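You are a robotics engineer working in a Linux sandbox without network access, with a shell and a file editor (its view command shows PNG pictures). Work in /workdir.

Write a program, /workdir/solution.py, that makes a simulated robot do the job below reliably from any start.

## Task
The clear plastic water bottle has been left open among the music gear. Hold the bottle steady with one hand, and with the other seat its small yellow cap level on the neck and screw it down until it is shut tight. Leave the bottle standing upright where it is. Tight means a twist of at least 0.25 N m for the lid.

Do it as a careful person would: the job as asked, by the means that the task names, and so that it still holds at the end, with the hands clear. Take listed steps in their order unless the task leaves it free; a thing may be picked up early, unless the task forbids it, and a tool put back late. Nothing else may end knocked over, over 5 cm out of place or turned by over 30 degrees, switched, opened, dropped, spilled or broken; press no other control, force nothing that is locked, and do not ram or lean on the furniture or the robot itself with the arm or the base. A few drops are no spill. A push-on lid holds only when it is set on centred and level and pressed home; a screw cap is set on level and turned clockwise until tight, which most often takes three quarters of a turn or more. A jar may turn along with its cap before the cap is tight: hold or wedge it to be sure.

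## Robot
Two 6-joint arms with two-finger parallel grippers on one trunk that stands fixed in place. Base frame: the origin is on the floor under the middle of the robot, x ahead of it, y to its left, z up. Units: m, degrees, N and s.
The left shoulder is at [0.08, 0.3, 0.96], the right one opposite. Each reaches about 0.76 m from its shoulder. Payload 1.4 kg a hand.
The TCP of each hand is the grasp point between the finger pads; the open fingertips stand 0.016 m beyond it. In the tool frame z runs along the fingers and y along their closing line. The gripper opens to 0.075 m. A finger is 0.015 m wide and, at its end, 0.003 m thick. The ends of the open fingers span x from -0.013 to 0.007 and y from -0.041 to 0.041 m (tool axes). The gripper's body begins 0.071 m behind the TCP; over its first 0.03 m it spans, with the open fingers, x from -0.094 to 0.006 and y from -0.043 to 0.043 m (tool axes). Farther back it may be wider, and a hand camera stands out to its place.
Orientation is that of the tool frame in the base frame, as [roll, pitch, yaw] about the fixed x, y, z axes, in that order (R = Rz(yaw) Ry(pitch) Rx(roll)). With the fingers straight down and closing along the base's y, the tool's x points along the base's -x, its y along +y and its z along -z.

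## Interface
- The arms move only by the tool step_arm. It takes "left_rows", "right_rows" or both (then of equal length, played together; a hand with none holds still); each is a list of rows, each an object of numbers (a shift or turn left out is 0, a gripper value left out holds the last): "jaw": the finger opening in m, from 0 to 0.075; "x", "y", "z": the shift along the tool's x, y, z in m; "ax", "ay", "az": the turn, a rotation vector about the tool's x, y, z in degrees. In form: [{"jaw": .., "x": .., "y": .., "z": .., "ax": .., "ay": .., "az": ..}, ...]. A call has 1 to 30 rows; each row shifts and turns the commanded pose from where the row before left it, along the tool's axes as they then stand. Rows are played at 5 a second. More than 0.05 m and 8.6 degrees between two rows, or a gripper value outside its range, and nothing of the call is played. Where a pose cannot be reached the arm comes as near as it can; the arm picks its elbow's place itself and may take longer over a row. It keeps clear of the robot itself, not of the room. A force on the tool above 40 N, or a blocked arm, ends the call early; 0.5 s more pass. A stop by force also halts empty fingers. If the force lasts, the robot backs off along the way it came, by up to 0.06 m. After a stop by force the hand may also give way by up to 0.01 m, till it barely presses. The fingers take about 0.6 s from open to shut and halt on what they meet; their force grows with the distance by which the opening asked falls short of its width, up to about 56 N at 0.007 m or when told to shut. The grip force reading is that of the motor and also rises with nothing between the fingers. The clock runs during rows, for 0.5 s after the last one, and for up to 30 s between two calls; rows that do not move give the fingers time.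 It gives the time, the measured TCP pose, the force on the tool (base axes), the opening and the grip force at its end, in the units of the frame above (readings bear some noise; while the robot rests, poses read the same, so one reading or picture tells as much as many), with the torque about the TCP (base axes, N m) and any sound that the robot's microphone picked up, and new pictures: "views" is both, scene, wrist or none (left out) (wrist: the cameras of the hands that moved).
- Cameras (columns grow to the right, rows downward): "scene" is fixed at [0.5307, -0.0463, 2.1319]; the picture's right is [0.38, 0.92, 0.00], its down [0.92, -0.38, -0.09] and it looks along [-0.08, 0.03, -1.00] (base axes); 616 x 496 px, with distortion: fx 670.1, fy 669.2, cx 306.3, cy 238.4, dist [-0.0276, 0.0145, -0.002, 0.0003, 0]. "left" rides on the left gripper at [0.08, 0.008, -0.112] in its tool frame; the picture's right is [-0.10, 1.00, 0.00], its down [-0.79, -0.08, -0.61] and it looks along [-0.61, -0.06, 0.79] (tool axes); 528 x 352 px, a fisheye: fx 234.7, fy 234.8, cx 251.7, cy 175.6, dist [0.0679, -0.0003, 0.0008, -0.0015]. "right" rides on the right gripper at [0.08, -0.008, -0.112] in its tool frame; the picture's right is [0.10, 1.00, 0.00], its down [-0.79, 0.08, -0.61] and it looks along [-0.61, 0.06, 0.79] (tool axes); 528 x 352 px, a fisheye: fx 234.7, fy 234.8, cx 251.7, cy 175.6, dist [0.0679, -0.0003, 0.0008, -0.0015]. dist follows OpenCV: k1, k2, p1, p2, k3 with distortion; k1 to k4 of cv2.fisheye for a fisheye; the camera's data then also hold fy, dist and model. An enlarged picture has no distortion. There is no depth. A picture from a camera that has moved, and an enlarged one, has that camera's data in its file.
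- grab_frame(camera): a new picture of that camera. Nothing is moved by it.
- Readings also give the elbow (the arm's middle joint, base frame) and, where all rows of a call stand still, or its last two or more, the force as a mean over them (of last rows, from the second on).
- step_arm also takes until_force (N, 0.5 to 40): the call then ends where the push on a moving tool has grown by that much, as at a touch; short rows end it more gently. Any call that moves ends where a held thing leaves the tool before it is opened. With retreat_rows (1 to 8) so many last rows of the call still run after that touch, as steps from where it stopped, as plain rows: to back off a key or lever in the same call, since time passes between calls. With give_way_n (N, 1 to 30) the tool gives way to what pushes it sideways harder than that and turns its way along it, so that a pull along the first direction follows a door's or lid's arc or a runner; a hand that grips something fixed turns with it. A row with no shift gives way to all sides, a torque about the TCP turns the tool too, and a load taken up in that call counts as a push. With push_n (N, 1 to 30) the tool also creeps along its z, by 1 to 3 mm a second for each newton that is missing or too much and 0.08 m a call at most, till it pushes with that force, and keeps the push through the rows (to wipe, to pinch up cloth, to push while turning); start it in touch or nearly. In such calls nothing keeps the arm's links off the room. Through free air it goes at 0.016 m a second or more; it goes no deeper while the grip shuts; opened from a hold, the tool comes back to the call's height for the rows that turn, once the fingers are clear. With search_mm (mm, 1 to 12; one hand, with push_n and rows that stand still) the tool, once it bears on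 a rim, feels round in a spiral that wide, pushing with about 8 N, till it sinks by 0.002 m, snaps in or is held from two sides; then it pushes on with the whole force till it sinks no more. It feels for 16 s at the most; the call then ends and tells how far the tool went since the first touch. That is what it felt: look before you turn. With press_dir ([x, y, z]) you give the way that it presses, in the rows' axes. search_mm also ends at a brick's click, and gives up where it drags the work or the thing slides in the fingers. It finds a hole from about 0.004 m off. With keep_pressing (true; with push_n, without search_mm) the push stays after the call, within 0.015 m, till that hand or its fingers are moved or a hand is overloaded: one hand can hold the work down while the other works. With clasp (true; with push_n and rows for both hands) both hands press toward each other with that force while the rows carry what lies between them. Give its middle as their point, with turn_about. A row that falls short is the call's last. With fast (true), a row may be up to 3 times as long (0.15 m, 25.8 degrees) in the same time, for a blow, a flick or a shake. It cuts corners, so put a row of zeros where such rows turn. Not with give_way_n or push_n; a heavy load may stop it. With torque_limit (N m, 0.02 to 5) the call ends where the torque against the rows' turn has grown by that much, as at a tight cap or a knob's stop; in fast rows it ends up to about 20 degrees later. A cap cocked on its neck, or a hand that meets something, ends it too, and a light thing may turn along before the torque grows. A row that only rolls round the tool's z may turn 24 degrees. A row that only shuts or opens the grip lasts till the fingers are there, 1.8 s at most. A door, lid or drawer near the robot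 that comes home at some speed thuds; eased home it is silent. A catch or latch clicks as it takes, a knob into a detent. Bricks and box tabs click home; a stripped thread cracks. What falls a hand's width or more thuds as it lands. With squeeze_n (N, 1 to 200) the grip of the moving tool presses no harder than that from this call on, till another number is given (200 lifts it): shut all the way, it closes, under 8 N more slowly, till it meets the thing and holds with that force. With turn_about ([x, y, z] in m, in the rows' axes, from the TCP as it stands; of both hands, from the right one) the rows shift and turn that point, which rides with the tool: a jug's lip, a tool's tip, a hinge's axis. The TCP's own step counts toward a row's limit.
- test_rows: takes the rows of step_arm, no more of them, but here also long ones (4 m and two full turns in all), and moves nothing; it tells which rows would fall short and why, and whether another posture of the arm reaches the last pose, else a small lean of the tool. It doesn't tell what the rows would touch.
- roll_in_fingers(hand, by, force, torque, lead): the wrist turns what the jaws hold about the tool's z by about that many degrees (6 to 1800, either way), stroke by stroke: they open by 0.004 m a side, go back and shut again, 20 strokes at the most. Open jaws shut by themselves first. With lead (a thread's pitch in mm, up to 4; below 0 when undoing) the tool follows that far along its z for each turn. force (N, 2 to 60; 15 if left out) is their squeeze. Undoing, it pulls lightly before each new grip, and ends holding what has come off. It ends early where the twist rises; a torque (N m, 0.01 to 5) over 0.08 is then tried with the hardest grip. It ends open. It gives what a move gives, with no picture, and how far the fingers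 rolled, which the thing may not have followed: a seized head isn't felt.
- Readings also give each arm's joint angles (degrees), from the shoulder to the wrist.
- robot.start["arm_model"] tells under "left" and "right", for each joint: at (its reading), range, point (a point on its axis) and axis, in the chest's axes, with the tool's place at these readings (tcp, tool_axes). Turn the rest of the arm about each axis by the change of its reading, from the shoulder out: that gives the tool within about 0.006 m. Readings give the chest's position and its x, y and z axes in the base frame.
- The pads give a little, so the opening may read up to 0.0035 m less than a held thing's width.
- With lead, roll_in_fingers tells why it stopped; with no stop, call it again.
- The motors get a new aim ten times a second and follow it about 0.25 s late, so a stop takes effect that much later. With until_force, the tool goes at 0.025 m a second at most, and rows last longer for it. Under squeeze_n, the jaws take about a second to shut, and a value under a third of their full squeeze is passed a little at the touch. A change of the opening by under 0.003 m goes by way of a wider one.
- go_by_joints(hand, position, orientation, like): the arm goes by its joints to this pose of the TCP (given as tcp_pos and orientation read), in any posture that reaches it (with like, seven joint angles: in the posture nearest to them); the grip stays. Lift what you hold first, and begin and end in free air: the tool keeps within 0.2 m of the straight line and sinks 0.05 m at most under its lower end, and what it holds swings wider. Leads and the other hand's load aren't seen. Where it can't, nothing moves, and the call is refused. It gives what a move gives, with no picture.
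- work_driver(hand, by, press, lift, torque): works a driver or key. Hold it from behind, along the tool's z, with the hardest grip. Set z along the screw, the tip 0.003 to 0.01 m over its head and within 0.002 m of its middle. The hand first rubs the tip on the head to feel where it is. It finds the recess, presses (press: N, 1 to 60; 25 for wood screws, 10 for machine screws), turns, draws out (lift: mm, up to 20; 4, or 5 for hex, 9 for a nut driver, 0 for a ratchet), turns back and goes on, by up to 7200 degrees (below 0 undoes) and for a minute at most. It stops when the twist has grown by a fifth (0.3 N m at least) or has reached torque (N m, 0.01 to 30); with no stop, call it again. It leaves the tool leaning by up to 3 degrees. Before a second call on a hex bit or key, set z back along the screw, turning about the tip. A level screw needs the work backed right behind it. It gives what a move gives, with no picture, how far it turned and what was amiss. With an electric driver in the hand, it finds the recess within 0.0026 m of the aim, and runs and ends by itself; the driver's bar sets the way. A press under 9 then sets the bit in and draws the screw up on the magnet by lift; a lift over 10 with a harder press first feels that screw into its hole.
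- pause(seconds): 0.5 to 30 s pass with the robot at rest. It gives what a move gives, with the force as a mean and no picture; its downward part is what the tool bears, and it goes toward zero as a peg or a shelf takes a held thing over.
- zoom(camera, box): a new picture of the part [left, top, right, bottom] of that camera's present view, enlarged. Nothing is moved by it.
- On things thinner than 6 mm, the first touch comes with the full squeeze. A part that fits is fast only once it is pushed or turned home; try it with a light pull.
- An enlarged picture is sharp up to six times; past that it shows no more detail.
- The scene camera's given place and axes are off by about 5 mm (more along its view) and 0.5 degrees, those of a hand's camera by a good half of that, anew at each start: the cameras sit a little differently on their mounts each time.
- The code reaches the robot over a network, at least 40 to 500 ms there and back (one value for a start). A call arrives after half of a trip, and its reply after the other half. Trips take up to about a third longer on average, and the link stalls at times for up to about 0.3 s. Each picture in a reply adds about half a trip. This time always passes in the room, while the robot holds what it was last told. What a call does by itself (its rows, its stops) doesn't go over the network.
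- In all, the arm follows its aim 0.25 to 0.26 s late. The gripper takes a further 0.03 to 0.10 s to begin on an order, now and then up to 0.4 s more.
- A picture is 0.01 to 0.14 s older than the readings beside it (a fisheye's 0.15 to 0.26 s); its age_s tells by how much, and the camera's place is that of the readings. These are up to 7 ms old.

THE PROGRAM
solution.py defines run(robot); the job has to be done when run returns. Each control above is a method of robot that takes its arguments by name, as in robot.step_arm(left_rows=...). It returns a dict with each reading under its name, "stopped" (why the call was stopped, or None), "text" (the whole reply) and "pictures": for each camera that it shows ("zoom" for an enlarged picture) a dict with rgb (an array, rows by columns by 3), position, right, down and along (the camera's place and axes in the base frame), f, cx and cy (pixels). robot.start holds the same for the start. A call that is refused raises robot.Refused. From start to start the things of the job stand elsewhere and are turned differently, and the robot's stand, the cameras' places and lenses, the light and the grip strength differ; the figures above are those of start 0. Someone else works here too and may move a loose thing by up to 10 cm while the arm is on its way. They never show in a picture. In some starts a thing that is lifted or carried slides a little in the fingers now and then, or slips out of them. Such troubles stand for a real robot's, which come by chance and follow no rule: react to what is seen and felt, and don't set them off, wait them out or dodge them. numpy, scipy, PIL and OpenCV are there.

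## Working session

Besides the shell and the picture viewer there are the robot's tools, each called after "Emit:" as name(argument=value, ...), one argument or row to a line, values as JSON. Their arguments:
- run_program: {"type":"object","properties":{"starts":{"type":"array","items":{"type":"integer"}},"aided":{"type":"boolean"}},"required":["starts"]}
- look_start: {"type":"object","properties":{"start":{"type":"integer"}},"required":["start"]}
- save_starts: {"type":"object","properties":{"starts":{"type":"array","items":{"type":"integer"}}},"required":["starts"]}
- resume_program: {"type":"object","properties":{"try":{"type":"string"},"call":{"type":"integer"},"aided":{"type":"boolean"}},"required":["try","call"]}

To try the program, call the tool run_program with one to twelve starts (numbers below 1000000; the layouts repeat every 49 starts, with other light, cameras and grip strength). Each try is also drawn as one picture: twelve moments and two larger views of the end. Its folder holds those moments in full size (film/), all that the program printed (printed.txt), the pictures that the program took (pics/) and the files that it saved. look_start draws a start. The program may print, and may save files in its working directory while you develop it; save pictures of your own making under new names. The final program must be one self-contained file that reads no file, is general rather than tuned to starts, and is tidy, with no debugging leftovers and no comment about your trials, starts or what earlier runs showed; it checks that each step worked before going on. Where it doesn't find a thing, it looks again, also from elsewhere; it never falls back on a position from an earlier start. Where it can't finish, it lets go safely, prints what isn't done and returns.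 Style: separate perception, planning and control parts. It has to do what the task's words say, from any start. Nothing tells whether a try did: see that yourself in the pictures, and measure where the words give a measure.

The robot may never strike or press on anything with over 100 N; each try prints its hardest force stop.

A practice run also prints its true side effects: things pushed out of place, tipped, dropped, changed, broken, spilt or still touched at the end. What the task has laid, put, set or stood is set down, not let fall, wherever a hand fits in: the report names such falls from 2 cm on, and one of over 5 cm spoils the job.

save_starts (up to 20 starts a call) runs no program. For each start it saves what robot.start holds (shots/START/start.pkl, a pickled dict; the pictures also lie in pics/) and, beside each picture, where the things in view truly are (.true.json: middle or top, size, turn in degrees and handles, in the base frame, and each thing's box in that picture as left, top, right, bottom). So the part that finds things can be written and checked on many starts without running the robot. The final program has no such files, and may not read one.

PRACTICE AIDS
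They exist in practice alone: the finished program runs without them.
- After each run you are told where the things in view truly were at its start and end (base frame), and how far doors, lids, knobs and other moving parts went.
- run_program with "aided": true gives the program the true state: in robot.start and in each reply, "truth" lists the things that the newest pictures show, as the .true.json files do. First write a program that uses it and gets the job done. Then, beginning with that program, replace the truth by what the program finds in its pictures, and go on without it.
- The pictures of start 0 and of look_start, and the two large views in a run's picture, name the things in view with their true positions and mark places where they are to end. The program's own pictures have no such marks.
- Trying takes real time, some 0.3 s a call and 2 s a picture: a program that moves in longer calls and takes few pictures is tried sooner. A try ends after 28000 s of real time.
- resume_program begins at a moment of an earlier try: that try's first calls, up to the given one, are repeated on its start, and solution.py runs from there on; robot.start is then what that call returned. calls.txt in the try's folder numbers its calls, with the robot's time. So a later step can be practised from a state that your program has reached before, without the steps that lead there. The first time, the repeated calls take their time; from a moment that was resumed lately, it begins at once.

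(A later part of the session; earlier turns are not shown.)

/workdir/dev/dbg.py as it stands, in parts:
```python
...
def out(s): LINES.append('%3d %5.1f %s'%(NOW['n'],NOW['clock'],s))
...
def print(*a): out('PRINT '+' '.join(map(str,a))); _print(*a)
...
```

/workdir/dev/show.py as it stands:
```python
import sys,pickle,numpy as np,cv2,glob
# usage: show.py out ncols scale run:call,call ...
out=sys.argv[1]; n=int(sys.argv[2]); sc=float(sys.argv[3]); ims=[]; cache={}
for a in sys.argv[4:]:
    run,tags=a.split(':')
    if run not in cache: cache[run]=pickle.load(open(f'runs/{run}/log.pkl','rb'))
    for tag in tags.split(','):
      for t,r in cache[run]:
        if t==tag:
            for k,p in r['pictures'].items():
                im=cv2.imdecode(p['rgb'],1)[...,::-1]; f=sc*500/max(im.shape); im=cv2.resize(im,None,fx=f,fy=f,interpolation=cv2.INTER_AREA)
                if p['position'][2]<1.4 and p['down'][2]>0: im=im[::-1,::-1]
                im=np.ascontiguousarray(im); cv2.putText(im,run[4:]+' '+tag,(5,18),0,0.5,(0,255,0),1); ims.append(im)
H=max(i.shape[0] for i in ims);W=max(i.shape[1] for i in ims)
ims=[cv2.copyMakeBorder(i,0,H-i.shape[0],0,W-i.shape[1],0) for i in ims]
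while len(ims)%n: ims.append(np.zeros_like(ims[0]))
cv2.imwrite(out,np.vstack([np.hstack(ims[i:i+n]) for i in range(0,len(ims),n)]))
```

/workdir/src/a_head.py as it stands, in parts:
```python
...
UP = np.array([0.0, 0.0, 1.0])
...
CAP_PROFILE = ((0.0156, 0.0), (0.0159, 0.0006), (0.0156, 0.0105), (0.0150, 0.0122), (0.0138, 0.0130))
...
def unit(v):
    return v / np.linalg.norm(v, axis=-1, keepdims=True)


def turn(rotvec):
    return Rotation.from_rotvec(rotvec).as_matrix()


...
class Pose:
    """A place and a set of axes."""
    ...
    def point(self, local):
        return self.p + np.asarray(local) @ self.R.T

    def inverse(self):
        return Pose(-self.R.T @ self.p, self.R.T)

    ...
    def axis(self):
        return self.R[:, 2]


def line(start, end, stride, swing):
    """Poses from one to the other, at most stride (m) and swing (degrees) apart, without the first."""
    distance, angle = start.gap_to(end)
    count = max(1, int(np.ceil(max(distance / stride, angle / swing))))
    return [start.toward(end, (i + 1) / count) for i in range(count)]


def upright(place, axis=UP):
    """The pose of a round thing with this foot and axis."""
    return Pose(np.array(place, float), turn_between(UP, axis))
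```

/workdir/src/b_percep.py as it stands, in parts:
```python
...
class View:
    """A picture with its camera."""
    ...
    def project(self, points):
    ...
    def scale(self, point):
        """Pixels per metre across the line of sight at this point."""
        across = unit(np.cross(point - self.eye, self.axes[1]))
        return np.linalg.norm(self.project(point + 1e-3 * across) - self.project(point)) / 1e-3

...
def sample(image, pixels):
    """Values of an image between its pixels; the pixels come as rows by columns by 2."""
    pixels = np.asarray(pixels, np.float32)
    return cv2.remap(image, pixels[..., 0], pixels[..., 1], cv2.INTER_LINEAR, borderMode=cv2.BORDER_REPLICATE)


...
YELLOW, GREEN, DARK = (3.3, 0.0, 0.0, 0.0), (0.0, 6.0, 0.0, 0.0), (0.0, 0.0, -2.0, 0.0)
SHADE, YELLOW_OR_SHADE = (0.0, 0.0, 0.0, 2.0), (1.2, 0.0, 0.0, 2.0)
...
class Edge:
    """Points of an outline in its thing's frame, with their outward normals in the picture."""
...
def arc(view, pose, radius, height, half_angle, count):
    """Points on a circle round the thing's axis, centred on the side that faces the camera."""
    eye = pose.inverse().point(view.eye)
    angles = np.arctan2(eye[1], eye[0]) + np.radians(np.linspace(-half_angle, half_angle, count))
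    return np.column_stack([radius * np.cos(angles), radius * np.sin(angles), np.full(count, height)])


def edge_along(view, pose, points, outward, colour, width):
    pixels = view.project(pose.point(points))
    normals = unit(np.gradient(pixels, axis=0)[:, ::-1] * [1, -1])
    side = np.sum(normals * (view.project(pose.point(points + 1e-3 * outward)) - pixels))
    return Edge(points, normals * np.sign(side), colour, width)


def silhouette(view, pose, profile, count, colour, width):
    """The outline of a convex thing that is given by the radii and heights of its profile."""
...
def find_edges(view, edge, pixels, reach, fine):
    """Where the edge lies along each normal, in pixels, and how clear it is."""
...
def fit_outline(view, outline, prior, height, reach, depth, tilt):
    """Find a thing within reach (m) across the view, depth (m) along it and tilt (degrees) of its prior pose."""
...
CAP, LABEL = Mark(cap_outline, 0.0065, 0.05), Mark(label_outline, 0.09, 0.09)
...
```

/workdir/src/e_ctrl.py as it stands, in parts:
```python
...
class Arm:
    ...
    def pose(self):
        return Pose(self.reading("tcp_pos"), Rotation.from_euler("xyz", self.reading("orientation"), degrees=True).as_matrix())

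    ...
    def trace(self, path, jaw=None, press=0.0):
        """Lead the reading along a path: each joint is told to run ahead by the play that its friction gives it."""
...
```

```bash
cd /workdir && grep -v ' fit \|sight' runs/022_start8033/trace.txt | sed -n '/first stroke/,$p' | grep -v '  turn [1-6][0-9] ' | cut -c1-175 | sed 's/ in hand / h/' | head -90
```

```text
 38  48.9 first stroke Pinch(right az77 l50 b0) 70.000
 41  52.3 neck [-16.4 -27.2 239.6] [-0.5 4.6] h[9.8 1.2 18.0] | w[527 102 857] y-90 t0 l[510 74 998] y6 t1
 43  56.5 line up   r p[524.0 93.4 1000.0] e[2.4 -3.6 6.9] miss[1.1 0.2 -2.5] 0.1 F[-0 -0 0] T[-0.05 -0.02 -0.01] g30.7 el29
 44  56.5 neck [-0.0 1.5 226.8] [-1.2 -4.5] h[8.5 1.1 17.6] | w[527 102 857] y-90 t0 l[528 103 982] y5 t4
 49  63.0 line up   r p[523.6 93.8 992.2] e[1.9 -1.9 4.4] miss[-0.4 0.1 0.3] 0.1 F[4 1 3] T[-0.06 0.02 -0.03] g30.7 el13
 50  63.0 neck [0.2 3.5 218.7] [-1.1 -2.3] h[8.7 1.0 18.0] | w[525 98 857] y-91 t0 l[526 101 974] y5 t1
 51  64.1 TEXT right hand out of reach, approached as far as the arm can: row 1 (row 1: the arm is stretched; short by 0.004 m and 1.0 degrees)
 52  64.9 anchored [1.4 0.5 -3.4]
 52  64.9 line up   r p[524.4 93.4 989.1] e[1.4 0.5 -3.4] miss[0.7 2.3 -1.6] 2.0 F[6 2 2] T[-0.05 0.06 -0.01] g30.7 el9
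 53  64.9 neck [-0.7 2.8 213.8] [-0.2 -1.1] h[8.5 0.8 17.5] | w[525 98 857] y-91 t0 l[525 101 970] y5 t1
 54  66.4 line up   r p[523.0 91.6 992.9] e[-2.3 0.8 0.7] miss[-2.3 0.8 0.7] 0.9 F[-4 -2 -1] T[0.04 0.01 -0.01] g30.7 el8
 55  66.4 neck [-2.5 1.5 217.9] [-0.3 -0.8] h[8.3 0.9 17.9] | w[525 98 857] y-91 t0 l[524 99 974] y5 t1
 56  67.7 line up   r p[523.3 91.2 992.9] e[-2.2 0.8 1.0] miss[-2.2 0.8 1.0] 0.8 F[-3 -3 -1] T[0.04 -0.01 -0.01] g30.7 el8
 57  67.7 neck [-2.5 1.3 218.0] [-0.3 -0.8] h[8.4 0.9 17.8] | w[525 98 857] y-91 t0 l[524 99 974] y5 t1
 58  70.0 seated    r p[524.9 91.4 987.5] e[-2.7 3.1 8.1]  F[1 0 1] T[-0.02 0.07 -0.01] g30.7 el14
 59  70.0 neck [-0.7 1.9 213.9] [-0.5 -0.6] h[8.6 0.9 17.6] | w[525 98 857] y-91 t0 l[526 101 970] y6 t0
 61  72.4 neck [-2.6 2.4 232.0] [-1.5 -1.0] h[8.6 0.8 17.7] | w[525 98 857] y-91 t0 l[524 100 988] y5 t1
 62  74.0 line up   r p[524.1 90.7 1005.0] e[-2.5 1.2 3.4] miss[-2.5 1.2 3.4] 1.5 F[-5 -3 -1] T[0.01 -0.07 -0.02] g30.7 el8
 63  74.0 neck [-3.0 2.0 230.5] [-1.2 -1.1] h[8.4 0.9 17.5] | w[525 98 857] y-91 t0 l[524 100 987] y5 t0
 64  75.9 line up   r p[524.6 91.2 988.9] e[-2.2 1.5 -3.5] miss[-2.2 1.5 -3.5] 0.6 F[10 6 3] T[-0.07 0.05 -0.01] g30.7 el13
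 65  75.9 neck [-1.8 2.0 215.7] [-0.2 -0.6] h[8.9 1.2 17.7] | w[525 98 857] y-91 t0 l[525 101 970] y5 t1
 66  77.3 line up   r p[524.8 91.8 988.1] e[-1.7 2.5 -2.0] miss[-1.7 2.5 -2.0] 0.8 F[5 3 2] T[-0.14 0.11 -0.04] g30.7 el14
 67  77.3 neck [-1.0 2.6 213.8] [-0.2 -0.6] h[8.6 1.0 17.4] | w[525 98 857] y-91 t0 l[525 101 970] y5 t1
 76  87.0 line up   r p[530.4 101.9 987.8] e[-0.9 1.0 16.3] miss[4.4 12.7 -3.4] 7.8 F[4 2 5] T[-0.12 0.08 -0.03] g30.7 el32
 77  87.0 neck [6.8 11.1 214.9] [-3.7 -7.0] h[8.7 0.7 17.7] | w[526 100 857] y-90 t1 l[535 111 971] y6 t7
 78  88.7 line up   r p[520.8 92.2 991.6] e[-4.1 -0.6 0.7] miss[-4.1 -0.6 0.7] 0.9 F[-7 -5 -2] T[0.12 -0.05 -0.03] g30.7 el10
 79  88.7 neck [-5.2 -1.7 214.1] [-0.6 -0.3] h[8.3 1.1 16.8] | w[526 99 857] y-90 t1 l[523 100 974] y7 t1
 80  90.9 seated    r p[523.7 93.8 990.5] e[-2.2 -0.4 3.2]  F[-7 -3 -2] T[0.03 -0.10 0.00] g30.7 el11
 81  90.9 neck [-1.8 1.8 215.4] [-0.3 3.6] h[9.3 0.7 18.1] | w[526 99 857] y-90 t1 l[525 102 972] y7 t2
 83  93.2 neck [-4.3 0.6 234.1] [-1.3 3.0] h[9.7 0.9 17.2] | w[526 99 857] y-90 t1 l[523 101 991] y7 t2
 84  94.9 line up   r p[524.7 90.5 1001.2] e[-2.7 -0.2 -7.9] miss[-1.9 -1.3 -0.1] 0.6 F[11 5 3] T[-0.07 -0.02 -0.04] g30.7 el26
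 85  94.9 neck [-0.7 2.6 228.1] [-0.2 -0.5] h[11.2 0.8 18.3] | w[526 99 857] y-91 t1 l[526 102 981] y7 t2
 94 104.8 line up   r p[530.4 98.4 987.3] e[-2.4 3.4 16.1] miss[5.5 9.9 -3.7] 5.4 F[3 1 5] T[-0.05 0.10 0.02] g30.7 el38
 95 104.8 neck [5.8 9.5 214.9] [-2.4 -5.4] h[8.6 1.2 16.9] | w[527 100 857] y-90 t1 l[534 110 971] y7 t6
104 114.8 line up   r p[523.7 92.7 980.1] e[0.6 -2.5 16.1] miss[-1.7 2.4 -10.0] 2.7 F[5 0 6] T[-0.17 0.15 -0.08] g30.7 el36
105 114.8 neck [-0.0 1.1 207.1] [-0.0 -2.4] h[8.7 1.0 16.8] | w[526 100 857] y-90 t1 l[527 102 963] y7 t1
114 124.7 line up   r p[523.1 93.9 980.0] e[0.2 -1.9 16.3] miss[-1.0 2.1 -10.3] 3.3 F[4 1 7] T[-0.18 0.17 0.01] g30.7 el39
115 124.7 neck [0.4 2.5 207.2] [-0.2 -3.5] h[8.5 1.0 16.6] | w[527 100 857] y-90 t1 l[527 103 963] y6 t1
124 134.8 line up   r p[523.2 94.8 979.9] e[0.1 -1.8 16.1] miss[0.1 2.8 -10.4] 2.0 F[4 1 6] T[-0.11 0.18 -0.02] g30.7 el36
125 134.8 neck [0.0 1.2 207.0] [0.5 -1.6] h[8.6 0.8 17.2] | w[527 101 857] y-90 t1 l[527 103 963] y5 t1
126 136.6 seated    r p[522.4 94.4 980.2] e[-0.7 -1.2 2.2]  F[-5 -5 -2] T[0.27 0.08 0.03] g30.7 el37
127 136.6 neck [-0.1 0.6 207.0] [0.5 -1.4] h[8.7 1.1 16.6] | w[527 101 857] y-90 t1 l[527 103 963] y5 t1
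128 138.1   turn 8 T[0.03 0.11 0.12] F[8 3 2] g30.7 H[0.03 0.10 0.03]
136 147.7   turn 70 T[0.09 -0.01 0.09] F[-3 -6 -2] g30.7 H[0.09 -0.06 -0.01]
139 149.6 neck [3.8 0.1 206.0] [-0.5 -0.2] h[5.6 1.1 13.6] | w[526 99 857] y-91 t1 l[525 99 962] y-66 t1
141 153.0 neck [-0.0 0.0 206.1] [-0.2 0.3] h[6.0 -4.3 10.4] | w[526 99 857] y-91 t1 l[525 99 962] y-65 t1
150 163.7 regrip    r p[518.9 86.3 931.7] e[-2.5 2.4 6.0] miss[-3.2 -1.4 -47.7] 0.7 F[0 -0 2] T[-0.04 0.05 0.03] g54.7 el50
151 165.6 PRINT Setback: the fingers missed the cap.
153 169.1 STOPPED stopped in row 4 (right hand): the held thing left the tool; the commanded pose is now the measured one
154 169.9 anchored [0.6 -0.3 2.5]
```

```bash
cd /workdir && grep ' fit \| neck' runs/022_start8033/trace.txt | sed -n '1,16p' | cut -c1-150; echo; grep 'bottle_outline\|fit ring' runs/022_start5024/trace.txt | head -8; echo; grep 'fit cap\|low \|pinched\|set down' runs/022_start11017/trace.txt | cut -c1-130;  grep 'bottle_outline\|fit ring' runs/022_start3008/trace.txt | awk '$5<.6' | head
```

```text
 19  22.2 fit cap_outline 0.927 [651.5 -10.5 751.6] [5.1 0.0 -4.4] [2.1 -1.8]
 21  24.1 fit cap_outline 0.892 [651.5 -14.7 752.0] [-0.0 -4.3 0.4] [0.6 -3.5]
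 31  38.8 fit ring_outline 0.784 [525.3 93.1 763.6] [3.8 -12.2 13.6] [-1.1 1.3]
 33  42.4 fit bottle_outline 0.815 [517.1 102.3 758.0] [-4.3 4.7 -5.4] [-0.5 0.7]
 35  44.2 fit bottle_outline 0.807 [517.4 102.6 758.1] [0.3 0.3 0.1] [-0.7 0.7]
 41  52.3 fit ring_outline 0.789 [513.4 116.5 758.3] [-11.2 3.2 5.9] [2.4 -3.3]
 41  52.3 fit held_cap_outline 0.755 [507.2 75.4 996.4] [-0.6 0.9 -0.9] [1.9 1.3]
 41  52.3 neck [-16.4 -27.2 239.6] [-0.5 4.6] in hand [9.8 1.2 18.0] | w[527 102 857] y-90 t0 l[510 74 998] y6 t1
 44  56.5 fit ring_outline 0.856 [514.4 115.4 757.1] [0.9 -1.1 -1.2] [2.5 -3.3]
 44  56.5 fit held_cap_outline 0.925 [524.4 103.8 983.3] [0.2 0.3 1.2] [1.3 -7.7]
 44  56.5 neck [-0.0 1.5 226.8] [-1.2 -4.5] in hand [8.5 1.1 17.6] | w[527 102 857] y-90 t0 l[528 103 982] y5 t4
 50  63.0 fit ring_outline 0.871 [512.0 111.5 756.2] [-2.3 -3.9 -0.9] [3.0 -3.1]
 50  63.0 fit held_cap_outline 0.880 [523.8 103.1 974.5] [0.2 0.2 -0.3] [1.9 -5.4]
 50  63.0 neck [0.2 3.5 218.7] [-1.1 -2.3] in hand [8.7 1.0 18.0] | w[525 98 857] y-91 t0 l[526 101 974] y5 t1
 53  64.9 fit ring_outline 0.864 [514.5 111.0 758.3] [2.5 -0.5 2.0] [2.9 -3.1]
 53  64.9 fit held_cap_outline 0.880 [524.6 102.2 971.7] [0.2 -0.4 0.4] [2.7 -4.2]

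 31  42.8 fit ring_outline 0.761 [564.4 -33.1 786.8] [15.5 7.7 36.8] [-6.4 -0.5]
 33  46.4 fit bottle_outline 0.374 [550.3 -20.1 784.9] [8.2 14.7 -0.7] [-8.5 -4.2]
 40  55.5 fit ring_outline 0.662 [563.9 -35.1 786.7] [15.1 5.8 36.7] [-6.3 0.2]
 42  59.1 fit bottle_outline 0.377 [549.5 -20.5 784.7] [7.5 13.9 -0.8] [-8.2 -4.1]
 49  68.1 fit ring_outline 0.616 [563.6 -33.2 787.0] [14.8 7.6 37.0] [-6.1 -0.4]
 51  71.6 fit bottle_outline 0.367 [550.5 -19.3 785.5] [8.3 15.2 -0.3] [-8.4 -4.4]
 95 133.1 fit ring_outline 0.578 [562.3 -37.2 786.1] [13.4 3.7 36.1] [-5.8 0.6]
 97 137.0 fit bottle_outline 0.342 [524.0 -45.5 780.0] [-18.1 -10.5 -5.1] [-0.8 3.1]

 20  22.1 low       r p[668.5 7.8 811.0] e[0.6 -1.2 4.5]  F[-6 -4 2] T[-0.04 0.03 0.08] g44.1 el38
 22  22.1 fit cap_outline 0.855 [689.8 23.4 755.4] [1.6 3.3 -0.6] [0.2 0.6]
 24  23.8 fit cap_outline 0.904 [689.9 21.9 755.0] [0.1 -1.4 -0.4] [-0.8 -0.6]
 27  28.1 pinched   r p[679.5 16.1 774.9] e[3.4 2.9 10.3]  F[-1 0 2] T[-0.07 0.02 -0.05] g31.2 el32
 30  32.3 set down  r p[648.8 25.5 774.4] e[0.7 0.6 8.6] miss[3.1 0.3 -0.5] 0.9 F[-7 -5 2] T[0.03 0.00 0.02] g31.2 el48
 45  50.7 low       r p[658.1 20.0 809.1] e[0.5 -1.7 4.8]  F[-7 -4 1] T[0.00 0.00 -0.01] g44.5 el37
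 47  50.7 fit cap_outline 0.795 [659.9 32.8 754.2] [1.1 1.2 -1.8] [-1.9 -1.4]
 49  52.6 fit cap_outline 0.345 [659.1 32.8 752.5] [-0.8 -0.0 -1.7] [0.2 0.3]
 65  71.4 low       r p[657.8 20.5 808.3] e[0.6 -1.8 4.0]  F[-8 -3 1] T[-0.03 0.02 0.03] g44.5 el37
 67  71.4 fit cap_outline 0.845 [660.2 33.4 754.2] [1.4 1.7 -1.8] [-2.0 -1.5]
 69  73.3 fit cap_outline 0.399 [659.1 33.0 753.3] [-1.0 -0.4 -0.9] [-0.3 -0.4]
 84  90.8 low       r p[657.2 19.3 809.7] e[-0.4 -2.4 5.4]  F[-8 -4 1] T[-0.04 0.06 0.05] g44.5 el38
 86  90.8 fit cap_outline 0.842 [660.7 33.6 754.3] [1.9 1.9 -1.7] [-0.2 -0.4]
 88  92.6 fit cap_outline 0.698 [659.9 33.0 754.4] [-0.8 -0.6 0.0] [-0.7 -1.1]
 99 104.9 pinched   r p[653.5 29.3 771.9] e[2.6 -1.4 1.2]  F[-2 -2 1] T[-0.03 -0.04 0.01] g30.8 el40
 62  79.2 fit bottle_outline 0.506 [606.0 63.8 754.5] [-18.5 22.2 -6.0] [-1.5 -3.7]
124 149.0 fit ring_outline 0.421 [615.2 63.2 756.4] [5.1 4.5 1.1] [-0.8 -1.4]
147 176.5 fit ring_outline 0.503 [622.0 65.7 757.0] [10.4 3.9 2.2] [-2.4 -2.1]
177 215.5 fit ring_outline 0.421 [618.0 64.5 756.6] [7.6 4.5 1.5] [-1.3 -1.8]
178 215.5 fit ring_outline 0.579 [628.2 68.1 757.6] [17.8 8.0 2.5] [-4.2 -2.9]
```

```bash
cd /workdir && python3 dev/show.py dev/m1.png 4 0.8 022_start5024:31,33,97 022_start11017:47,49 022_start3008:124,177 022_start8033:41; grep -n 'bottle_outline\|fit ring' runs/022_start5024/trace.txt | sed -n 9,30p | cut -c1-120
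```

```text
63:104 146.2 fit ring_outline 0.704 [564.4 -34.9 786.3] [15.5 5.9 36.3] [-6.4 0.1]
65:106 149.8 fit bottle_outline 0.357 [525.3 -44.2 780.8] [-16.6 -9.6 -4.3] [-1.2 2.9]
69:113 159.1 fit ring_outline 0.605 [563.1 -37.9 785.9] [14.3 3.0 35.9] [-6.1 0.9]
71:115 162.5 fit bottle_outline 0.377 [549.4 -20.4 784.2] [7.6 14.4 -0.6] [-8.3 -4.2]
97:157 222.1 fit ring_outline 0.768 [566.5 -33.0 786.6] [17.6 7.9 36.6] [-7.0 -0.5]
99:159 225.7 fit bottle_outline 0.352 [550.1 -19.8 785.0] [8.0 15.0 -0.1] [-8.3 -4.2]
103:166 234.9 fit ring_outline 0.475 [548.0 -38.0 783.9] [-0.9 2.9 33.9] [-1.9 0.8]
105:168 238.8 fit bottle_outline 0.327 [546.1 -23.7 783.1] [4.9 11.6 -0.6] [-7.5 -3.2]
109:175 248.0 fit ring_outline 0.729 [563.7 -34.1 786.6] [14.9 6.7 36.6] [-6.3 -0.2]
111:177 251.7 fit bottle_outline 0.370 [548.5 -20.9 783.9] [6.9 13.8 -1.4] [-8.0 -3.9]
137:219 311.3 fit ring_outline 0.517 [553.1 -30.0 785.5] [4.3 10.9 35.5] [-2.1 0.6]
139:221 315.0 fit bottle_outline 0.307 [530.8 -19.2 789.3] [-15.0 8.8 3.9] [-1.5 -2.6]
143:228 323.9 fit ring_outline 0.640 [562.7 -36.0 786.1] [13.9 4.9 36.1] [-6.1 0.4]
145:230 327.4 fit bottle_outline 0.372 [549.9 -19.9 784.8] [8.3 14.6 -0.2] [-8.4 -4.3]
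149:237 336.4 fit ring_outline 0.516 [554.0 -30.9 785.1] [5.1 10.0 35.1] [-2.5 0.4]
151:239 339.7 fit bottle_outline 0.771 [551.2 -36.0 781.8] [6.1 -6.4 -3.1] [-8.9 -0.0]
153:241 341.7 fit bottle_outline 0.652 [546.1 -37.2 781.5] [-5.2 -1.3 -0.3] [-8.8 0.2]
157:249 352.8 fit ring_outline 0.863 [549.4 -22.4 748.8] [1.9 9.7 1.7] [0.6 -3.5]
161:251 355.7 fit ring_outline 0.873 [550.5 -25.5 748.6] [1.1 -3.1 -0.2] [0.6 -2.9]
165:253 357.7 fit ring_outline 0.912 [551.2 -26.7 748.5] [0.7 -1.2 -0.1] [0.4 -2.7]
169:255 360.1 fit ring_outline 0.931 [549.1 -28.4 748.3] [-2.1 -1.7 -0.2] [0.6 -2.8]
173:257 362.1 fit ring_outline 0.939 [549.1 -29.6 748.2] [-0.1 -1.2 -0.1] [0.3 -2.7]
```

View /workdir/dev/m1.png

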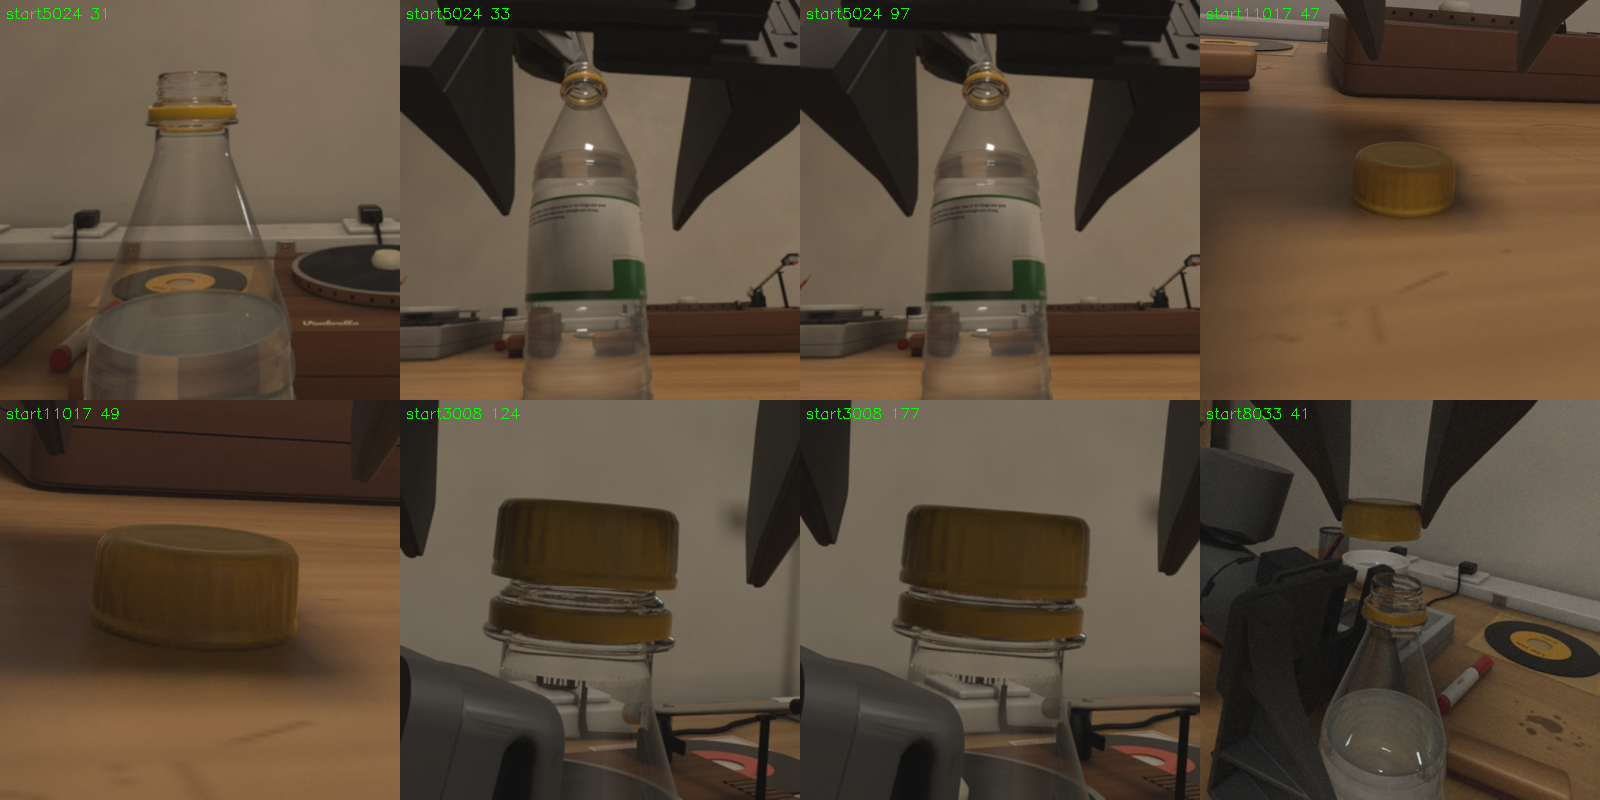

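```bash
cd /workdir && cat > dev/ov.py <<'E'
import sys,pickle,re; sys.path.insert(0,'dev')
def say(*a,**k): pass
for f in ('a_head','b_percep'): exec(open(f'src/{f}.py').read())
np.set_printoptions(precision=1,suppress=True,linewidth=200)
_c={}
def get(run,n):
    if run not in _c: _c[run]=dict(pickle.load(open(f'runs/{run}/log.pkl','rb')))
    p=dict(list(_c[run][str(n)]['pictures'].values())[0]); p['rgb']=cv2.imdecode(p['rgb'],1); return View(p)
def traced(run,n,name):
    for l in open(f'runs/{run}/trace.txt'):
        w=l.split()
        if w[0]==str(n) and w[2]=='fit' and w[3]==name:
            a=[np.array(x.split(),float) for x in re.findall(r'\[([^]]*)\]',l)]
            return upright(a[0]/1e3,unit(np.append(np.radians(a[2]),1)))
def draw(v,outline,pose,height):
    im=np.clip(v.rgb*1.6,0,255).astype(np.uint8).copy(); sc=v.scale(pose.point(height*UP)); reach=max(.0003*sc,3)
    for e in outline(v,pose):
        px=v.project(pose.point(e.points)); off,cl=find_edges(v,e,px,reach,True)
        for p,o,c in zip(px,off,cl):
            cv2.circle(im,tuple(map(int,p)),2,(0,255,0) if c>.6 and abs(o)<max(.00025*sc,1.2) else (255,0,0) if c>.6 else (0,100,255),-1)
    if v.eye[2]<1.4 and v.axes[1][2]>0: im=im[::-1,::-1]
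    return cv2.resize(im,(500,500))[...,::-1]
if __name__=='__main__':
    ims=[]
    for run,n,o,h,r,t in (('022_start11017',49,cap_outline,CAP.height,.007,4),('022_start3008',124,ring_outline,.2,.006,3),('022_start3008',177,ring_outline,.2,.006,3)):
        v=get(run,n); pr=traced(run,n,o.__name__)
        for k in (1,2.5):
            f=fit_outline(v,o,pr,h,r*k,r*.75*k,t*k); print(run,n,k,f.support,(f.pose.point(h*UP)-pr.point(h*UP))*1e3,np.degrees(f.pose.axis[:2]))
        ims.append(draw(v,o,f.pose,h))
    cv2.imwrite('dev/t.png',np.hstack(ims))
E
python3 dev/ov.py
```

```text
022_start11017 49 1 0.40366819500923157 [ 2.4 -2.   0.8] [1.7 1.5]
022_start11017 49 2.5 0.410150408744812 [ 3.3 -1.5  3.5] [3.1 1.4]
022_start3008 124 1 0.5873688459396362 [ 3.7 -0.   0.6] [-3.4 -2.3]
022_start3008 124 2.5 0.5514513850212097 [ 3.6 -0.   0.7] [-3.9 -2.4]
022_start3008 177 1 0.5816660523414612 [ 3.4 -0.1  0.5] [-3.2 -2.3]
022_start3008 177 2.5 0.6081640720367432 [ 3.4 -0.1  0.5] [-3.5 -2.6]
```

View /workdir/dev/t.png

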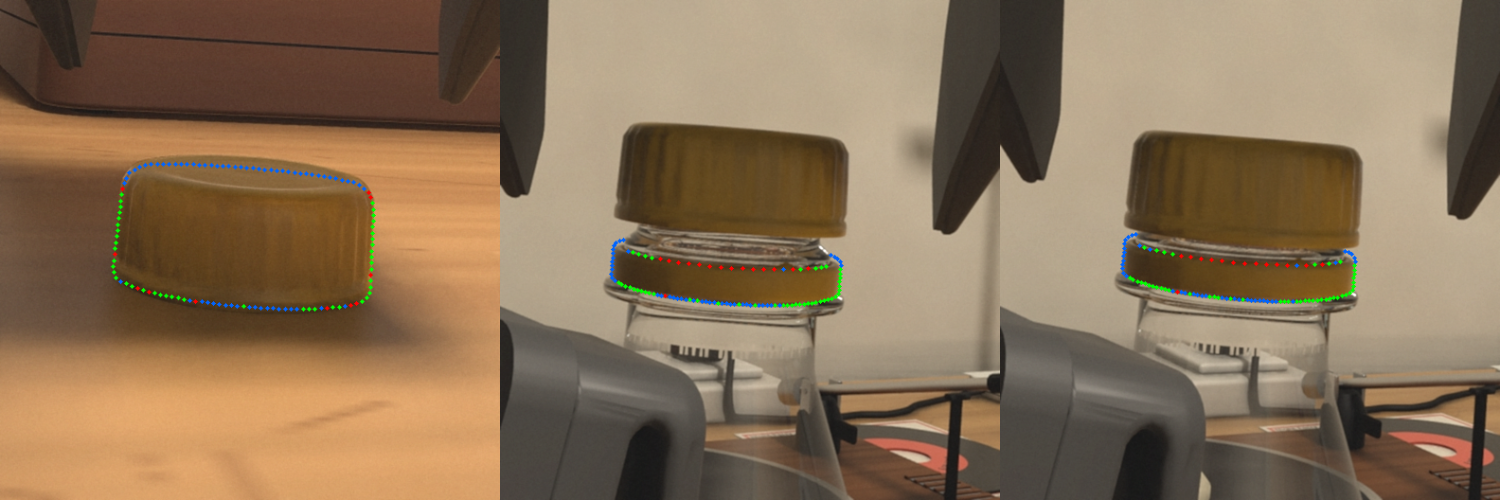

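```bash
cd /workdir && cat > dev/cases.py <<'E'
# collect the logged close looks as (run, call, outline name, live support, live pose)
import glob,re,pickle,sys; sys.path.insert(0,'dev')
from ov import *
def cases(names,runs='runs/0[12][789012]_*'):
    for d in sorted(glob.glob(runs)):
        try: T=open(d+'/trace.txt').read().split('\n')
        except OSError: continue
        for l in T:
            w=l.split()
            if len(w)>4 and w[2]=='fit' and w[3] in names:
                a=[np.array(x.split(),float) for x in re.findall(r'\[([^]]*)\]',l)]
                yield d[5:],int(w[0]),w[3],float(w[4]),upright(a[0]/1e3,unit(np.append(np.radians(a[2]),1)))
E
cat > dev/t_top.py <<'E'
from cases import *
import matplotlib; matplotlib.use('Agg'); import matplotlib.pyplot as plt
prof=np.array([(.0158,.008),(.0156,.0105),(.0150,.0122),(.0138,.013),(.008,.013)])
run=np.append(0,np.cumsum(np.linalg.norm(np.diff(prof,axis=0),axis=1))); S=np.linspace(0,run[-1],60)
fig,ax=plt.subplots(2,2,figsize=(14,8)); seen={}
for r,n,name,sup,pose in cases(('cap_outline','held_cap_outline'),'runs/022*'):
    k=(r,name); seen[k]=seen.get(k,0)+1
    if seen[k] not in (2,3) or sup<.75: continue
    v=get(r,n); f=fit_outline(v,globals()[name],pose,CAP.height,.006,.005,1.9)
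    if f.support<.75: continue
    el=np.degrees(np.arcsin(unit(f.pose.inverse().point(v.eye)-.013*UP)[2]))
    P=np.array([arc(v,f.pose,np.interp(s,run,prof[:,0]),np.interp(s,run,prof[:,1]),45,30) for s in S])
    h=sample(v.hues,v.project(f.pose.point(P))).mean(1); i=name!='cap_outline'
    ax[int(i),0].plot(S*1e3,h[:,0]-h[0,0],label='%s %.0f'%(r[9:],el)); ax[int(i),1].plot(S*1e3,h[:,2]-h[0,2])
for a in ax.ravel(): [a.axvline(x*1e3,c='k',lw=.5) for x in run]
ax[0,0].legend(fontsize=7); ax[1,0].legend(fontsize=6,ncol=2); plt.tight_layout(); plt.savefig('dev/t.png',dpi=80)
E
cd /workdir && PYTHONPATH=dev python3 dev/t_top.py
```

```text
Traceback (most recent call last):
  File "/workdir/dev/t_top.py", line 1, in <module>
    from cases import *
  File "/workdir/dev/cases.py", line 3, in <module>
    from ov import *
  File "/workdir/dev/ov.py", line 3, in <module>
    for f in ('a_head','b_percep'): exec(open(f'src/{f}.py').read())
                                    ~~~~^^^^^^^^^^^^^^^^^^^^^^^^^^^^
  File "<string>", line 6, in <module>
ModuleNotFoundError: No module named 'cv2'
```

View /workdir/dev/t.png

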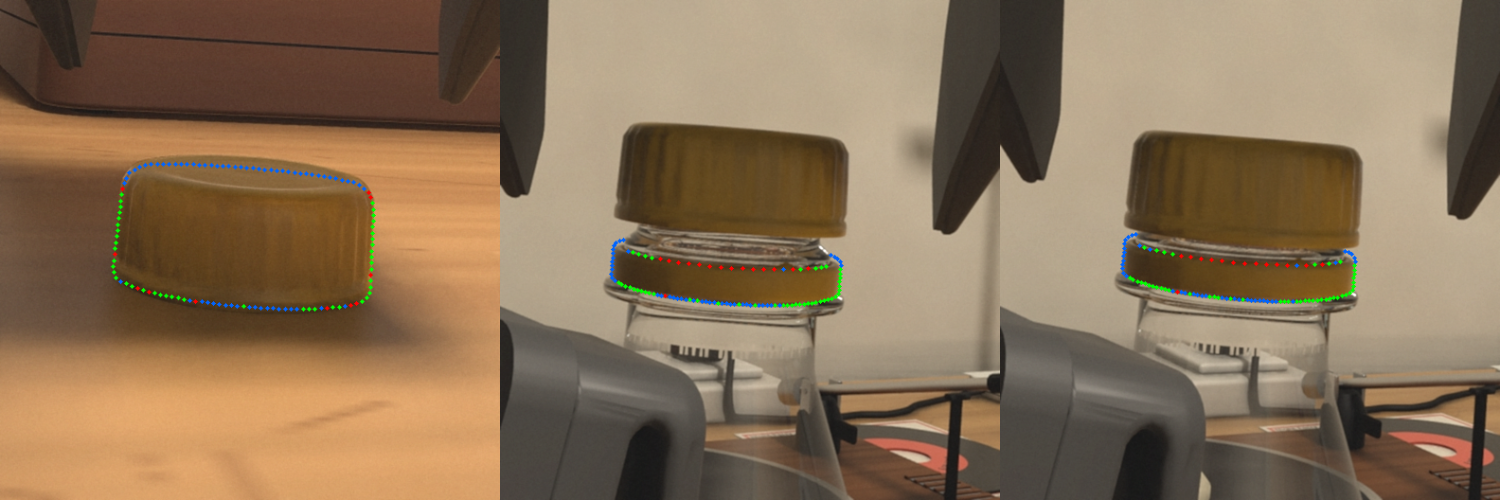

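```bash
cd /workdir && python3 -c "import matplotlib" 2>&1; python3 dev/t_top.py
```

```text
Traceback (most recent call last):
  File "<string>", line 1, in <module>
    import matplotlib
ModuleNotFoundError: No module named 'matplotlib'Traceback (most recent call last):
  File "/workdir/dev/t_top.py", line 2, in <module>
    import matplotlib; matplotlib.use('Agg'); import matplotlib.pyplot as plt
    ^^^^^^^^^^^^^^^^^
ModuleNotFoundError: No module named 'matplotlib'
```

```bash
cd /workdir && python3 - <<'E'
s=open('dev/t_top.py').read()
s=s.replace("import matplotlib; matplotlib.use('Agg'); import matplotlib.pyplot as plt\n","")
s=s.replace("fig,ax=plt.subplots(2,2,figsize=(14,8)); seen={}","im=np.full((700,1200,3),255,np.uint8); seen={}; rng=np.random.default_rng(0)")
a=s.index("    ax[int(i),0]")
s=s[:a]+'''    c=tuple(map(int,rng.integers(0,200,3)))
    for j,ch in enumerate((0,2)):
        pts=np.column_stack([600*j+S/run[-1]*580,350*int(i)+(60 if j==0 else 220)-(h[:,ch]-h[0,ch])*150]).astype(np.int32); cv2.polylines(im,[pts],False,c,1,cv2.LINE_AA)
        cv2.putText(im,'%.0f'%el,tuple(map(int,pts[-1])),0,.35,c)
for j in (0,1):
    for x in run: cv2.line(im,(int(600*j+x/run[-1]*580),0),(int(600*j+x/run[-1]*580),700),(0,0,0))
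cv2.imwrite('dev/t.png',im)
'''
open('dev/t_top.py','w').write(s)
E
time python3 dev/t_top.py
```

```text
real	0m2.835s
user	0m2.366s
sys	0m0.490s
```

View /workdir/dev/t.png

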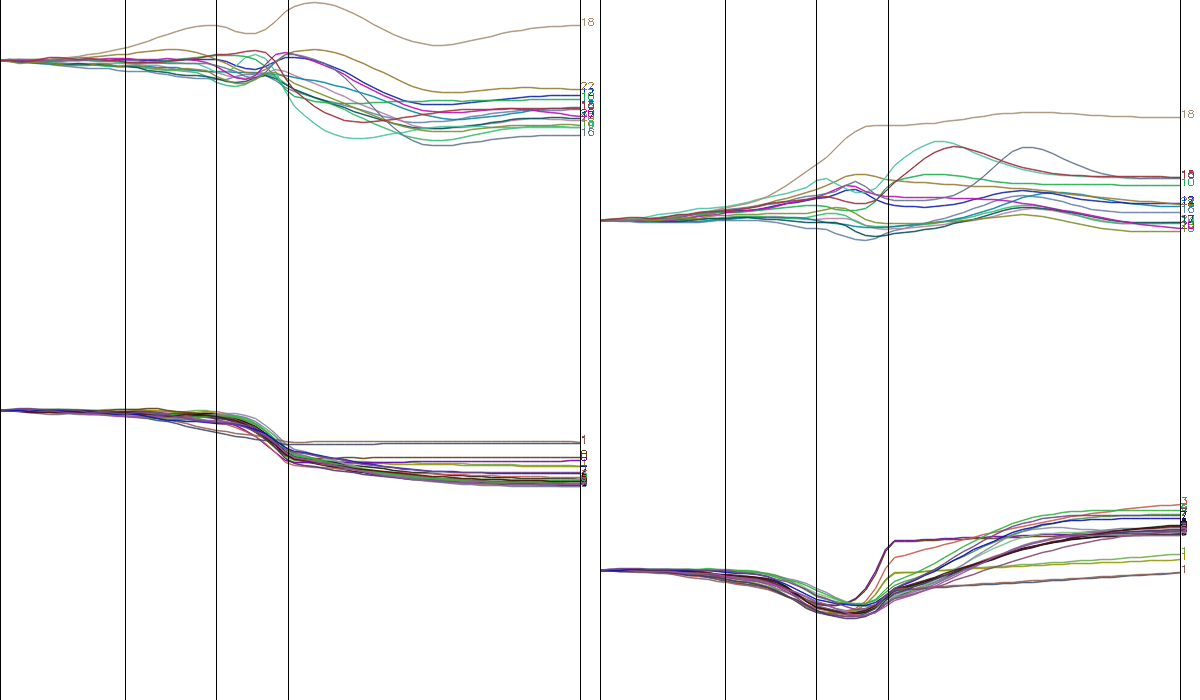

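```bash
cd /workdir && nproc && cat > dev/t_var.py <<'E'
from cases import *
from multiprocessing import Pool
def near_top(view,pose,colour,n=40):
    return edge_along(view,pose,arc(view,pose,*CAP_PROFILE[-1],65,n),UP,colour,.0012)
def sil(colour,w): return lambda v,p:[silhouette(v,p,CAP_PROFILE,120,colour,w)]
def both(c1,w,c2): return lambda v,p:[silhouette(v,p,CAP_PROFILE,120,c1,w),near_top(v,p,c2)]
Y2=(5.,0,0,0); YS=(3.3,0,0,1.5)
V={'cap_outline':{'old':cap_outline,'YS':sil(YS,.003),'Y+top':both(YELLOW,.003,YELLOW),'YS+top':both(YS,.003,Y2),'YS2+top':both((4.5,0,0,2.),.002,Y2)},
   'held_cap_outline':{'old':held_cap_outline,'+Y':both(YELLOW_OR_SHADE,.0012,YELLOW),'+Y2':both(YELLOW_OR_SHADE,.0012,Y2)}}
def job(c):
    r,n,name,sup,pose=c; v=get(r,n); out={}
    s=unit(pose.p-v.eye); side=unit(np.cross(UP,s)); piv=CAP.height*UP
    for k,o in V[name].items():
        R=[]
        for d in (-4,0,4):
            Rm=turn(np.radians(d)*side)@pose.R; pr=Pose(pose.point(piv)-Rm@piv,Rm)
            f=fit_outline(v,o,pr,CAP.height,.006,.005,4.)
            R.append([f.support,np.degrees(np.cross(pose.axis,f.pose.axis)@side),(f.pose.point(piv)-pose.point(piv))@s*1e3,(f.pose.p-pose.p)[2]*1e3])
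        out[k]=np.array(R)
    return c,out
if __name__=='__main__':
  for name in V:
    C=list(cases((name,),'runs/0[12][892]_*')); C=C if name=='cap_outline' else C[::5]
    with Pool(8) as P: res=P.map(job,C,4)
    print(name,len(C))
    for k in V[name]:
        A=np.array([o[k] for c,o in res]); O=np.array([o['old'] for c,o in res]); sp=np.ptp(A[:,:,1],axis=1)
        print('  %-8s sup min %.2f p10 %.2f med %.2f | pitch spread med %.1f p90 %.1f max %.1f | depth spread p90 %.1f| vs old pitch %.1f±%.1f depth %.1f±%.1f z %.2f'%(k,A[:,:,0].min(),np.percentile(A[:,:,0],10),np.median(A[:,:,0]),np.median(sp),np.percentile(sp,90),sp.max(),np.percentile(np.ptp(A[:,:,2],axis=1),90),np.median((A-O)[:,1,1]),np.std((A-O)[:,1,1]),np.median((A-O)[:,1,2]),np.std((A-O)[:,1,2]),np.median((A-O)[:,1,3])))
  for c in cases(('held_cap_outline',),'runs/022_start8033'):
    if c[1] in (41,44,50): print(c[1],{k:a[:,:2].T for k,a in job(c)[1].items()})
E
time OMP_NUM_THREADS=1 OPENBLAS_NUM_THREADS=1 python3 dev/t_var.py
```

```text
2
cap_outline 72
  old      sup min 0.35 p10 0.70 med 0.83 | pitch spread med 0.2 p90 2.5 max 10.7 | depth spread p90 0.6| vs old pitch 0.0±0.0 depth 0.0±0.0 z 0.00
  YS       sup min 0.44 p10 0.78 med 0.88 | pitch spread med 0.2 p90 2.5 max 8.7 | depth spread p90 0.6| vs old pitch -0.0±1.0 depth -0.0±0.3 z 0.00
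  Y+top    sup min 0.48 p10 0.69 med 0.79 | pitch spread med 0.1 p90 0.7 max 13.3 | depth spread p90 0.4| vs old pitch 0.1±1.0 depth 0.2±1.2 z -0.01
  YS+top   sup min 0.53 p10 0.70 med 0.84 | pitch spread med 0.1 p90 1.0 max 13.2 | depth spread p90 0.8| vs old pitch 0.1±1.0 depth 0.1±1.1 z -0.02
  YS2+top  sup min 0.53 p10 0.70 med 0.84 | pitch spread med 0.1 p90 1.5 max 13.2 | depth spread p90 1.3| vs old pitch 0.1±1.2 depth 0.1±1.1 z -0.02
held_cap_outline 91
  old      sup min 0.63 p10 0.76 med 0.92 | pitch spread med 0.1 p90 5.5 max 6.9 | depth spread p90 0.8| vs old pitch 0.0±0.0 depth 0.0±0.0 z 0.00
  +Y       sup min 0.58 p10 0.75 med 0.86 | pitch spread med 0.1 p90 6.0 max 7.3 | depth spread p90 0.6| vs old pitch 0.4±0.5 depth -0.8±0.7 z 0.11
  +Y2      sup min 0.57 p10 0.75 med 0.87 | pitch spread med 0.1 p90 6.0 max 7.3 | depth spread p90 0.7| vs old pitch 0.4±0.5 depth -0.9±0.8 z 0.11
41 {'old': array([[ 0.8,  0.8,  0.8],
       [-0.4, -0.2,  0. ]]), '+Y': array([[0.8, 0.8, 0.8],
       [0.4, 0.5, 0.6]]), '+Y2': array([[0.8, 0.8, 0.8],
       [0.4, 0.5, 0.6]])}
44 {'old': array([[ 0.9,  0.9,  0.9],
       [-0.1, -0.1, -0.1]]), '+Y': array([[0.9, 0.9, 0.6],
       [0.2, 0.2, 5. ]]), '+Y2': array([[0.9, 0.9, 0.6],
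       [0.2, 0.3, 5. ]])}
50 {'old': array([[0.9, 0.9, 0.6],
       [0.2, 0.2, 6.5]]), '+Y': array([[0.9, 0.9, 0.5],
       [0.7, 0.7, 7.6]]), '+Y2': array([[0.9, 0.9, 0.6],
       [0.7, 0.7, 7.6]])}
real	1m42.281s
user	3m16.378s
sys	0m2.546s
```

```bash
cd /workdir && cat > dev/t_ov2.py <<'E'
from cases import *
def crop(v,o,pose,h,R=.024):
    c=v.project(pose.point(h*UP)); s=v.scale(pose.point(h*UP))*R; k=250/s
    M=np.array([[k,0,250-k*c[0]],[0,k,250-k*c[1]]]); im=np.clip(cv2.warpAffine(v.rgb,M,(500,500),flags=cv2.INTER_CUBIC)*1.8,0,255).astype(np.uint8)
    for e in o(v,pose):
        for p in v.project(pose.point(e.points))[::2]: cv2.circle(im,tuple(map(int,M@[*p,1])),1,(0,255,255),-1)
    return (im[::-1,::-1] if v.axes[1][2]>0 else im)[110:390,:,::-1]
if __name__=='__main__':
  ims=[]
  for r,n,name,sup,pose in cases(('held_cap_outline',),'runs/022_start8033'):
    if n in (41,44,50):
        v=get(r,n); f=fit_outline(v,held_cap_outline,pose,CAP.height,.006,.005,1.9); ims.append(crop(v,held_cap_outline,f.pose,CAP.height))
        print(n,v.scale(f.pose.p),np.degrees(np.arcsin(unit(f.pose.inverse().point(v.eye)-.013*UP)[2])))
  cv2.imwrite('dev/t.png',np.hstack(ims))
E
python3 dev/t_ov2.py
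```

```text
41 3267.4181517705256 0.9607847066549445
44 5927.33051131467 4.906857221937883
50 6501.738994640263 7.002313780893347
```

View /workdir/dev/t.png

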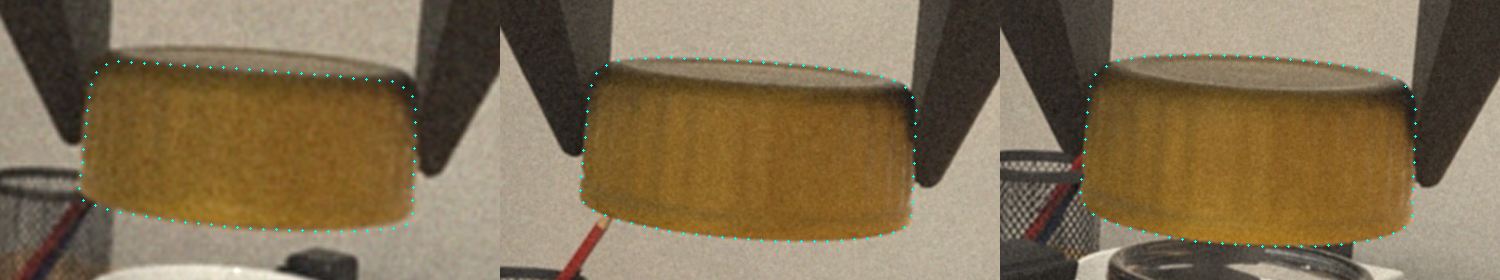

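```bash
cd /workdir && python3 - <<'E'
s=open('dev/t_var.py').read()
a=s.index("V={"); b=s.index("def job")
s=s[:a]+'''def nofar(c1,w,c2,r=.0138,h=.013,half=70):
    def o(v,p):
        e=silhouette(v,p,CAP_PROFILE,130,c1,w); k=e.points[:,2]<.0115
        return [Edge(e.points[k],e.normals[k],c1,w),edge_along(v,p,arc(v,p,r,h,half,44),UP,c2,w)]
    return o
V={'cap_outline':{'old':cap_outline,'nofarY':nofar(YELLOW,.002,Y2),'nofarYS':nofar(YS,.002,(5.,0,0,1.))},
   'held_cap_outline':{'old':held_cap_outline,'nofar':nofar(YELLOW_OR_SHADE,.0012,YELLOW_OR_SHADE),'nofarYS':nofar(YS,.0012,YS),'nofar3':nofar(YS,.0012,YS,.0138,.0131,60)}}
'''+s[b:]
s=s.replace("O=np.array([o['old'] for c,o in res]);","O=np.array([o['old'][[o['old'][:,0].argmax()]*3] for c,o in res]);").replace("Pool(8)","Pool(2)")
s=s.replace("{k:a[:,:2].T for","{k:a[:,1] for")
open('dev/t_var.py','w').write(s)
E
time OMP_NUM_THREADS=1 OPENBLAS_NUM_THREADS=1 python3 dev/t_var.py
```

```text
cap_outline 72
  old      sup min 0.35 p10 0.70 med 0.83 | pitch spread med 0.2 p90 2.5 max 10.7 | depth spread p90 0.6| vs old pitch -0.0±0.8 depth 0.0±0.3 z 0.00
  nofarY   sup min 0.26 p10 0.63 med 0.76 | pitch spread med 2.6 p90 5.1 max 13.2 | depth spread p90 1.1| vs old pitch -0.5±1.7 depth 0.1±1.0 z 0.21
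  nofarYS  sup min 0.30 p10 0.66 med 0.79 | pitch spread med 3.1 p90 6.2 max 7.5 | depth spread p90 1.1| vs old pitch -0.6±1.7 depth 0.1±0.6 z 0.21
held_cap_outline 91
  old      sup min 0.63 p10 0.76 med 0.92 | pitch spread med 0.1 p90 5.5 max 6.9 | depth spread p90 0.8| vs old pitch 0.0±1.3 depth 0.0±0.2 z 0.00
  nofar    sup min 0.73 p10 0.80 med 0.87 | pitch spread med 0.7 p90 2.1 max 4.7 | depth spread p90 1.0| vs old pitch -0.0±1.2 depth -1.1±1.2 z 0.31
  nofarYS  sup min 0.72 p10 0.80 med 0.86 | pitch spread med 0.8 p90 2.1 max 4.0 | depth spread p90 0.9| vs old pitch -0.0±1.2 depth -1.1±1.1 z 0.31
  nofar3   sup min 0.73 p10 0.82 med 0.90 | pitch spread med 0.7 p90 1.3 max 4.4 | depth spread p90 0.5| vs old pitch 0.0±1.0 depth -0.7±0.9 z 0.17
41 {'old': array([-0.4, -0.2,  0. ]), 'nofar': array([-4.4, -3.7, -2.9]), 'nofarYS': array([-4.4, -3.7, -2.9]), 'nofar3': array([-4.1, -3.6, -3. ])}
44 {'old': array([-0.1, -0.1, -0.1]), 'nofar': array([-0.6, -0.1,  0.1]), 'nofarYS': array([-0.6, -0.2,  0.1]), 'nofar3': array([-0.1,  0.1,  0.3])}
50 {'old': array([0.2, 0.2, 6.5]), 'nofar': array([-0.4,  0. ,  0.3]), 'nofarYS': array([-0.6, -0.1,  0.3]), 'nofar3': array([-0.1,  0.2,  0.6])}
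real	1m27.861s
user	2m41.396s
sys	0m1.548s
```

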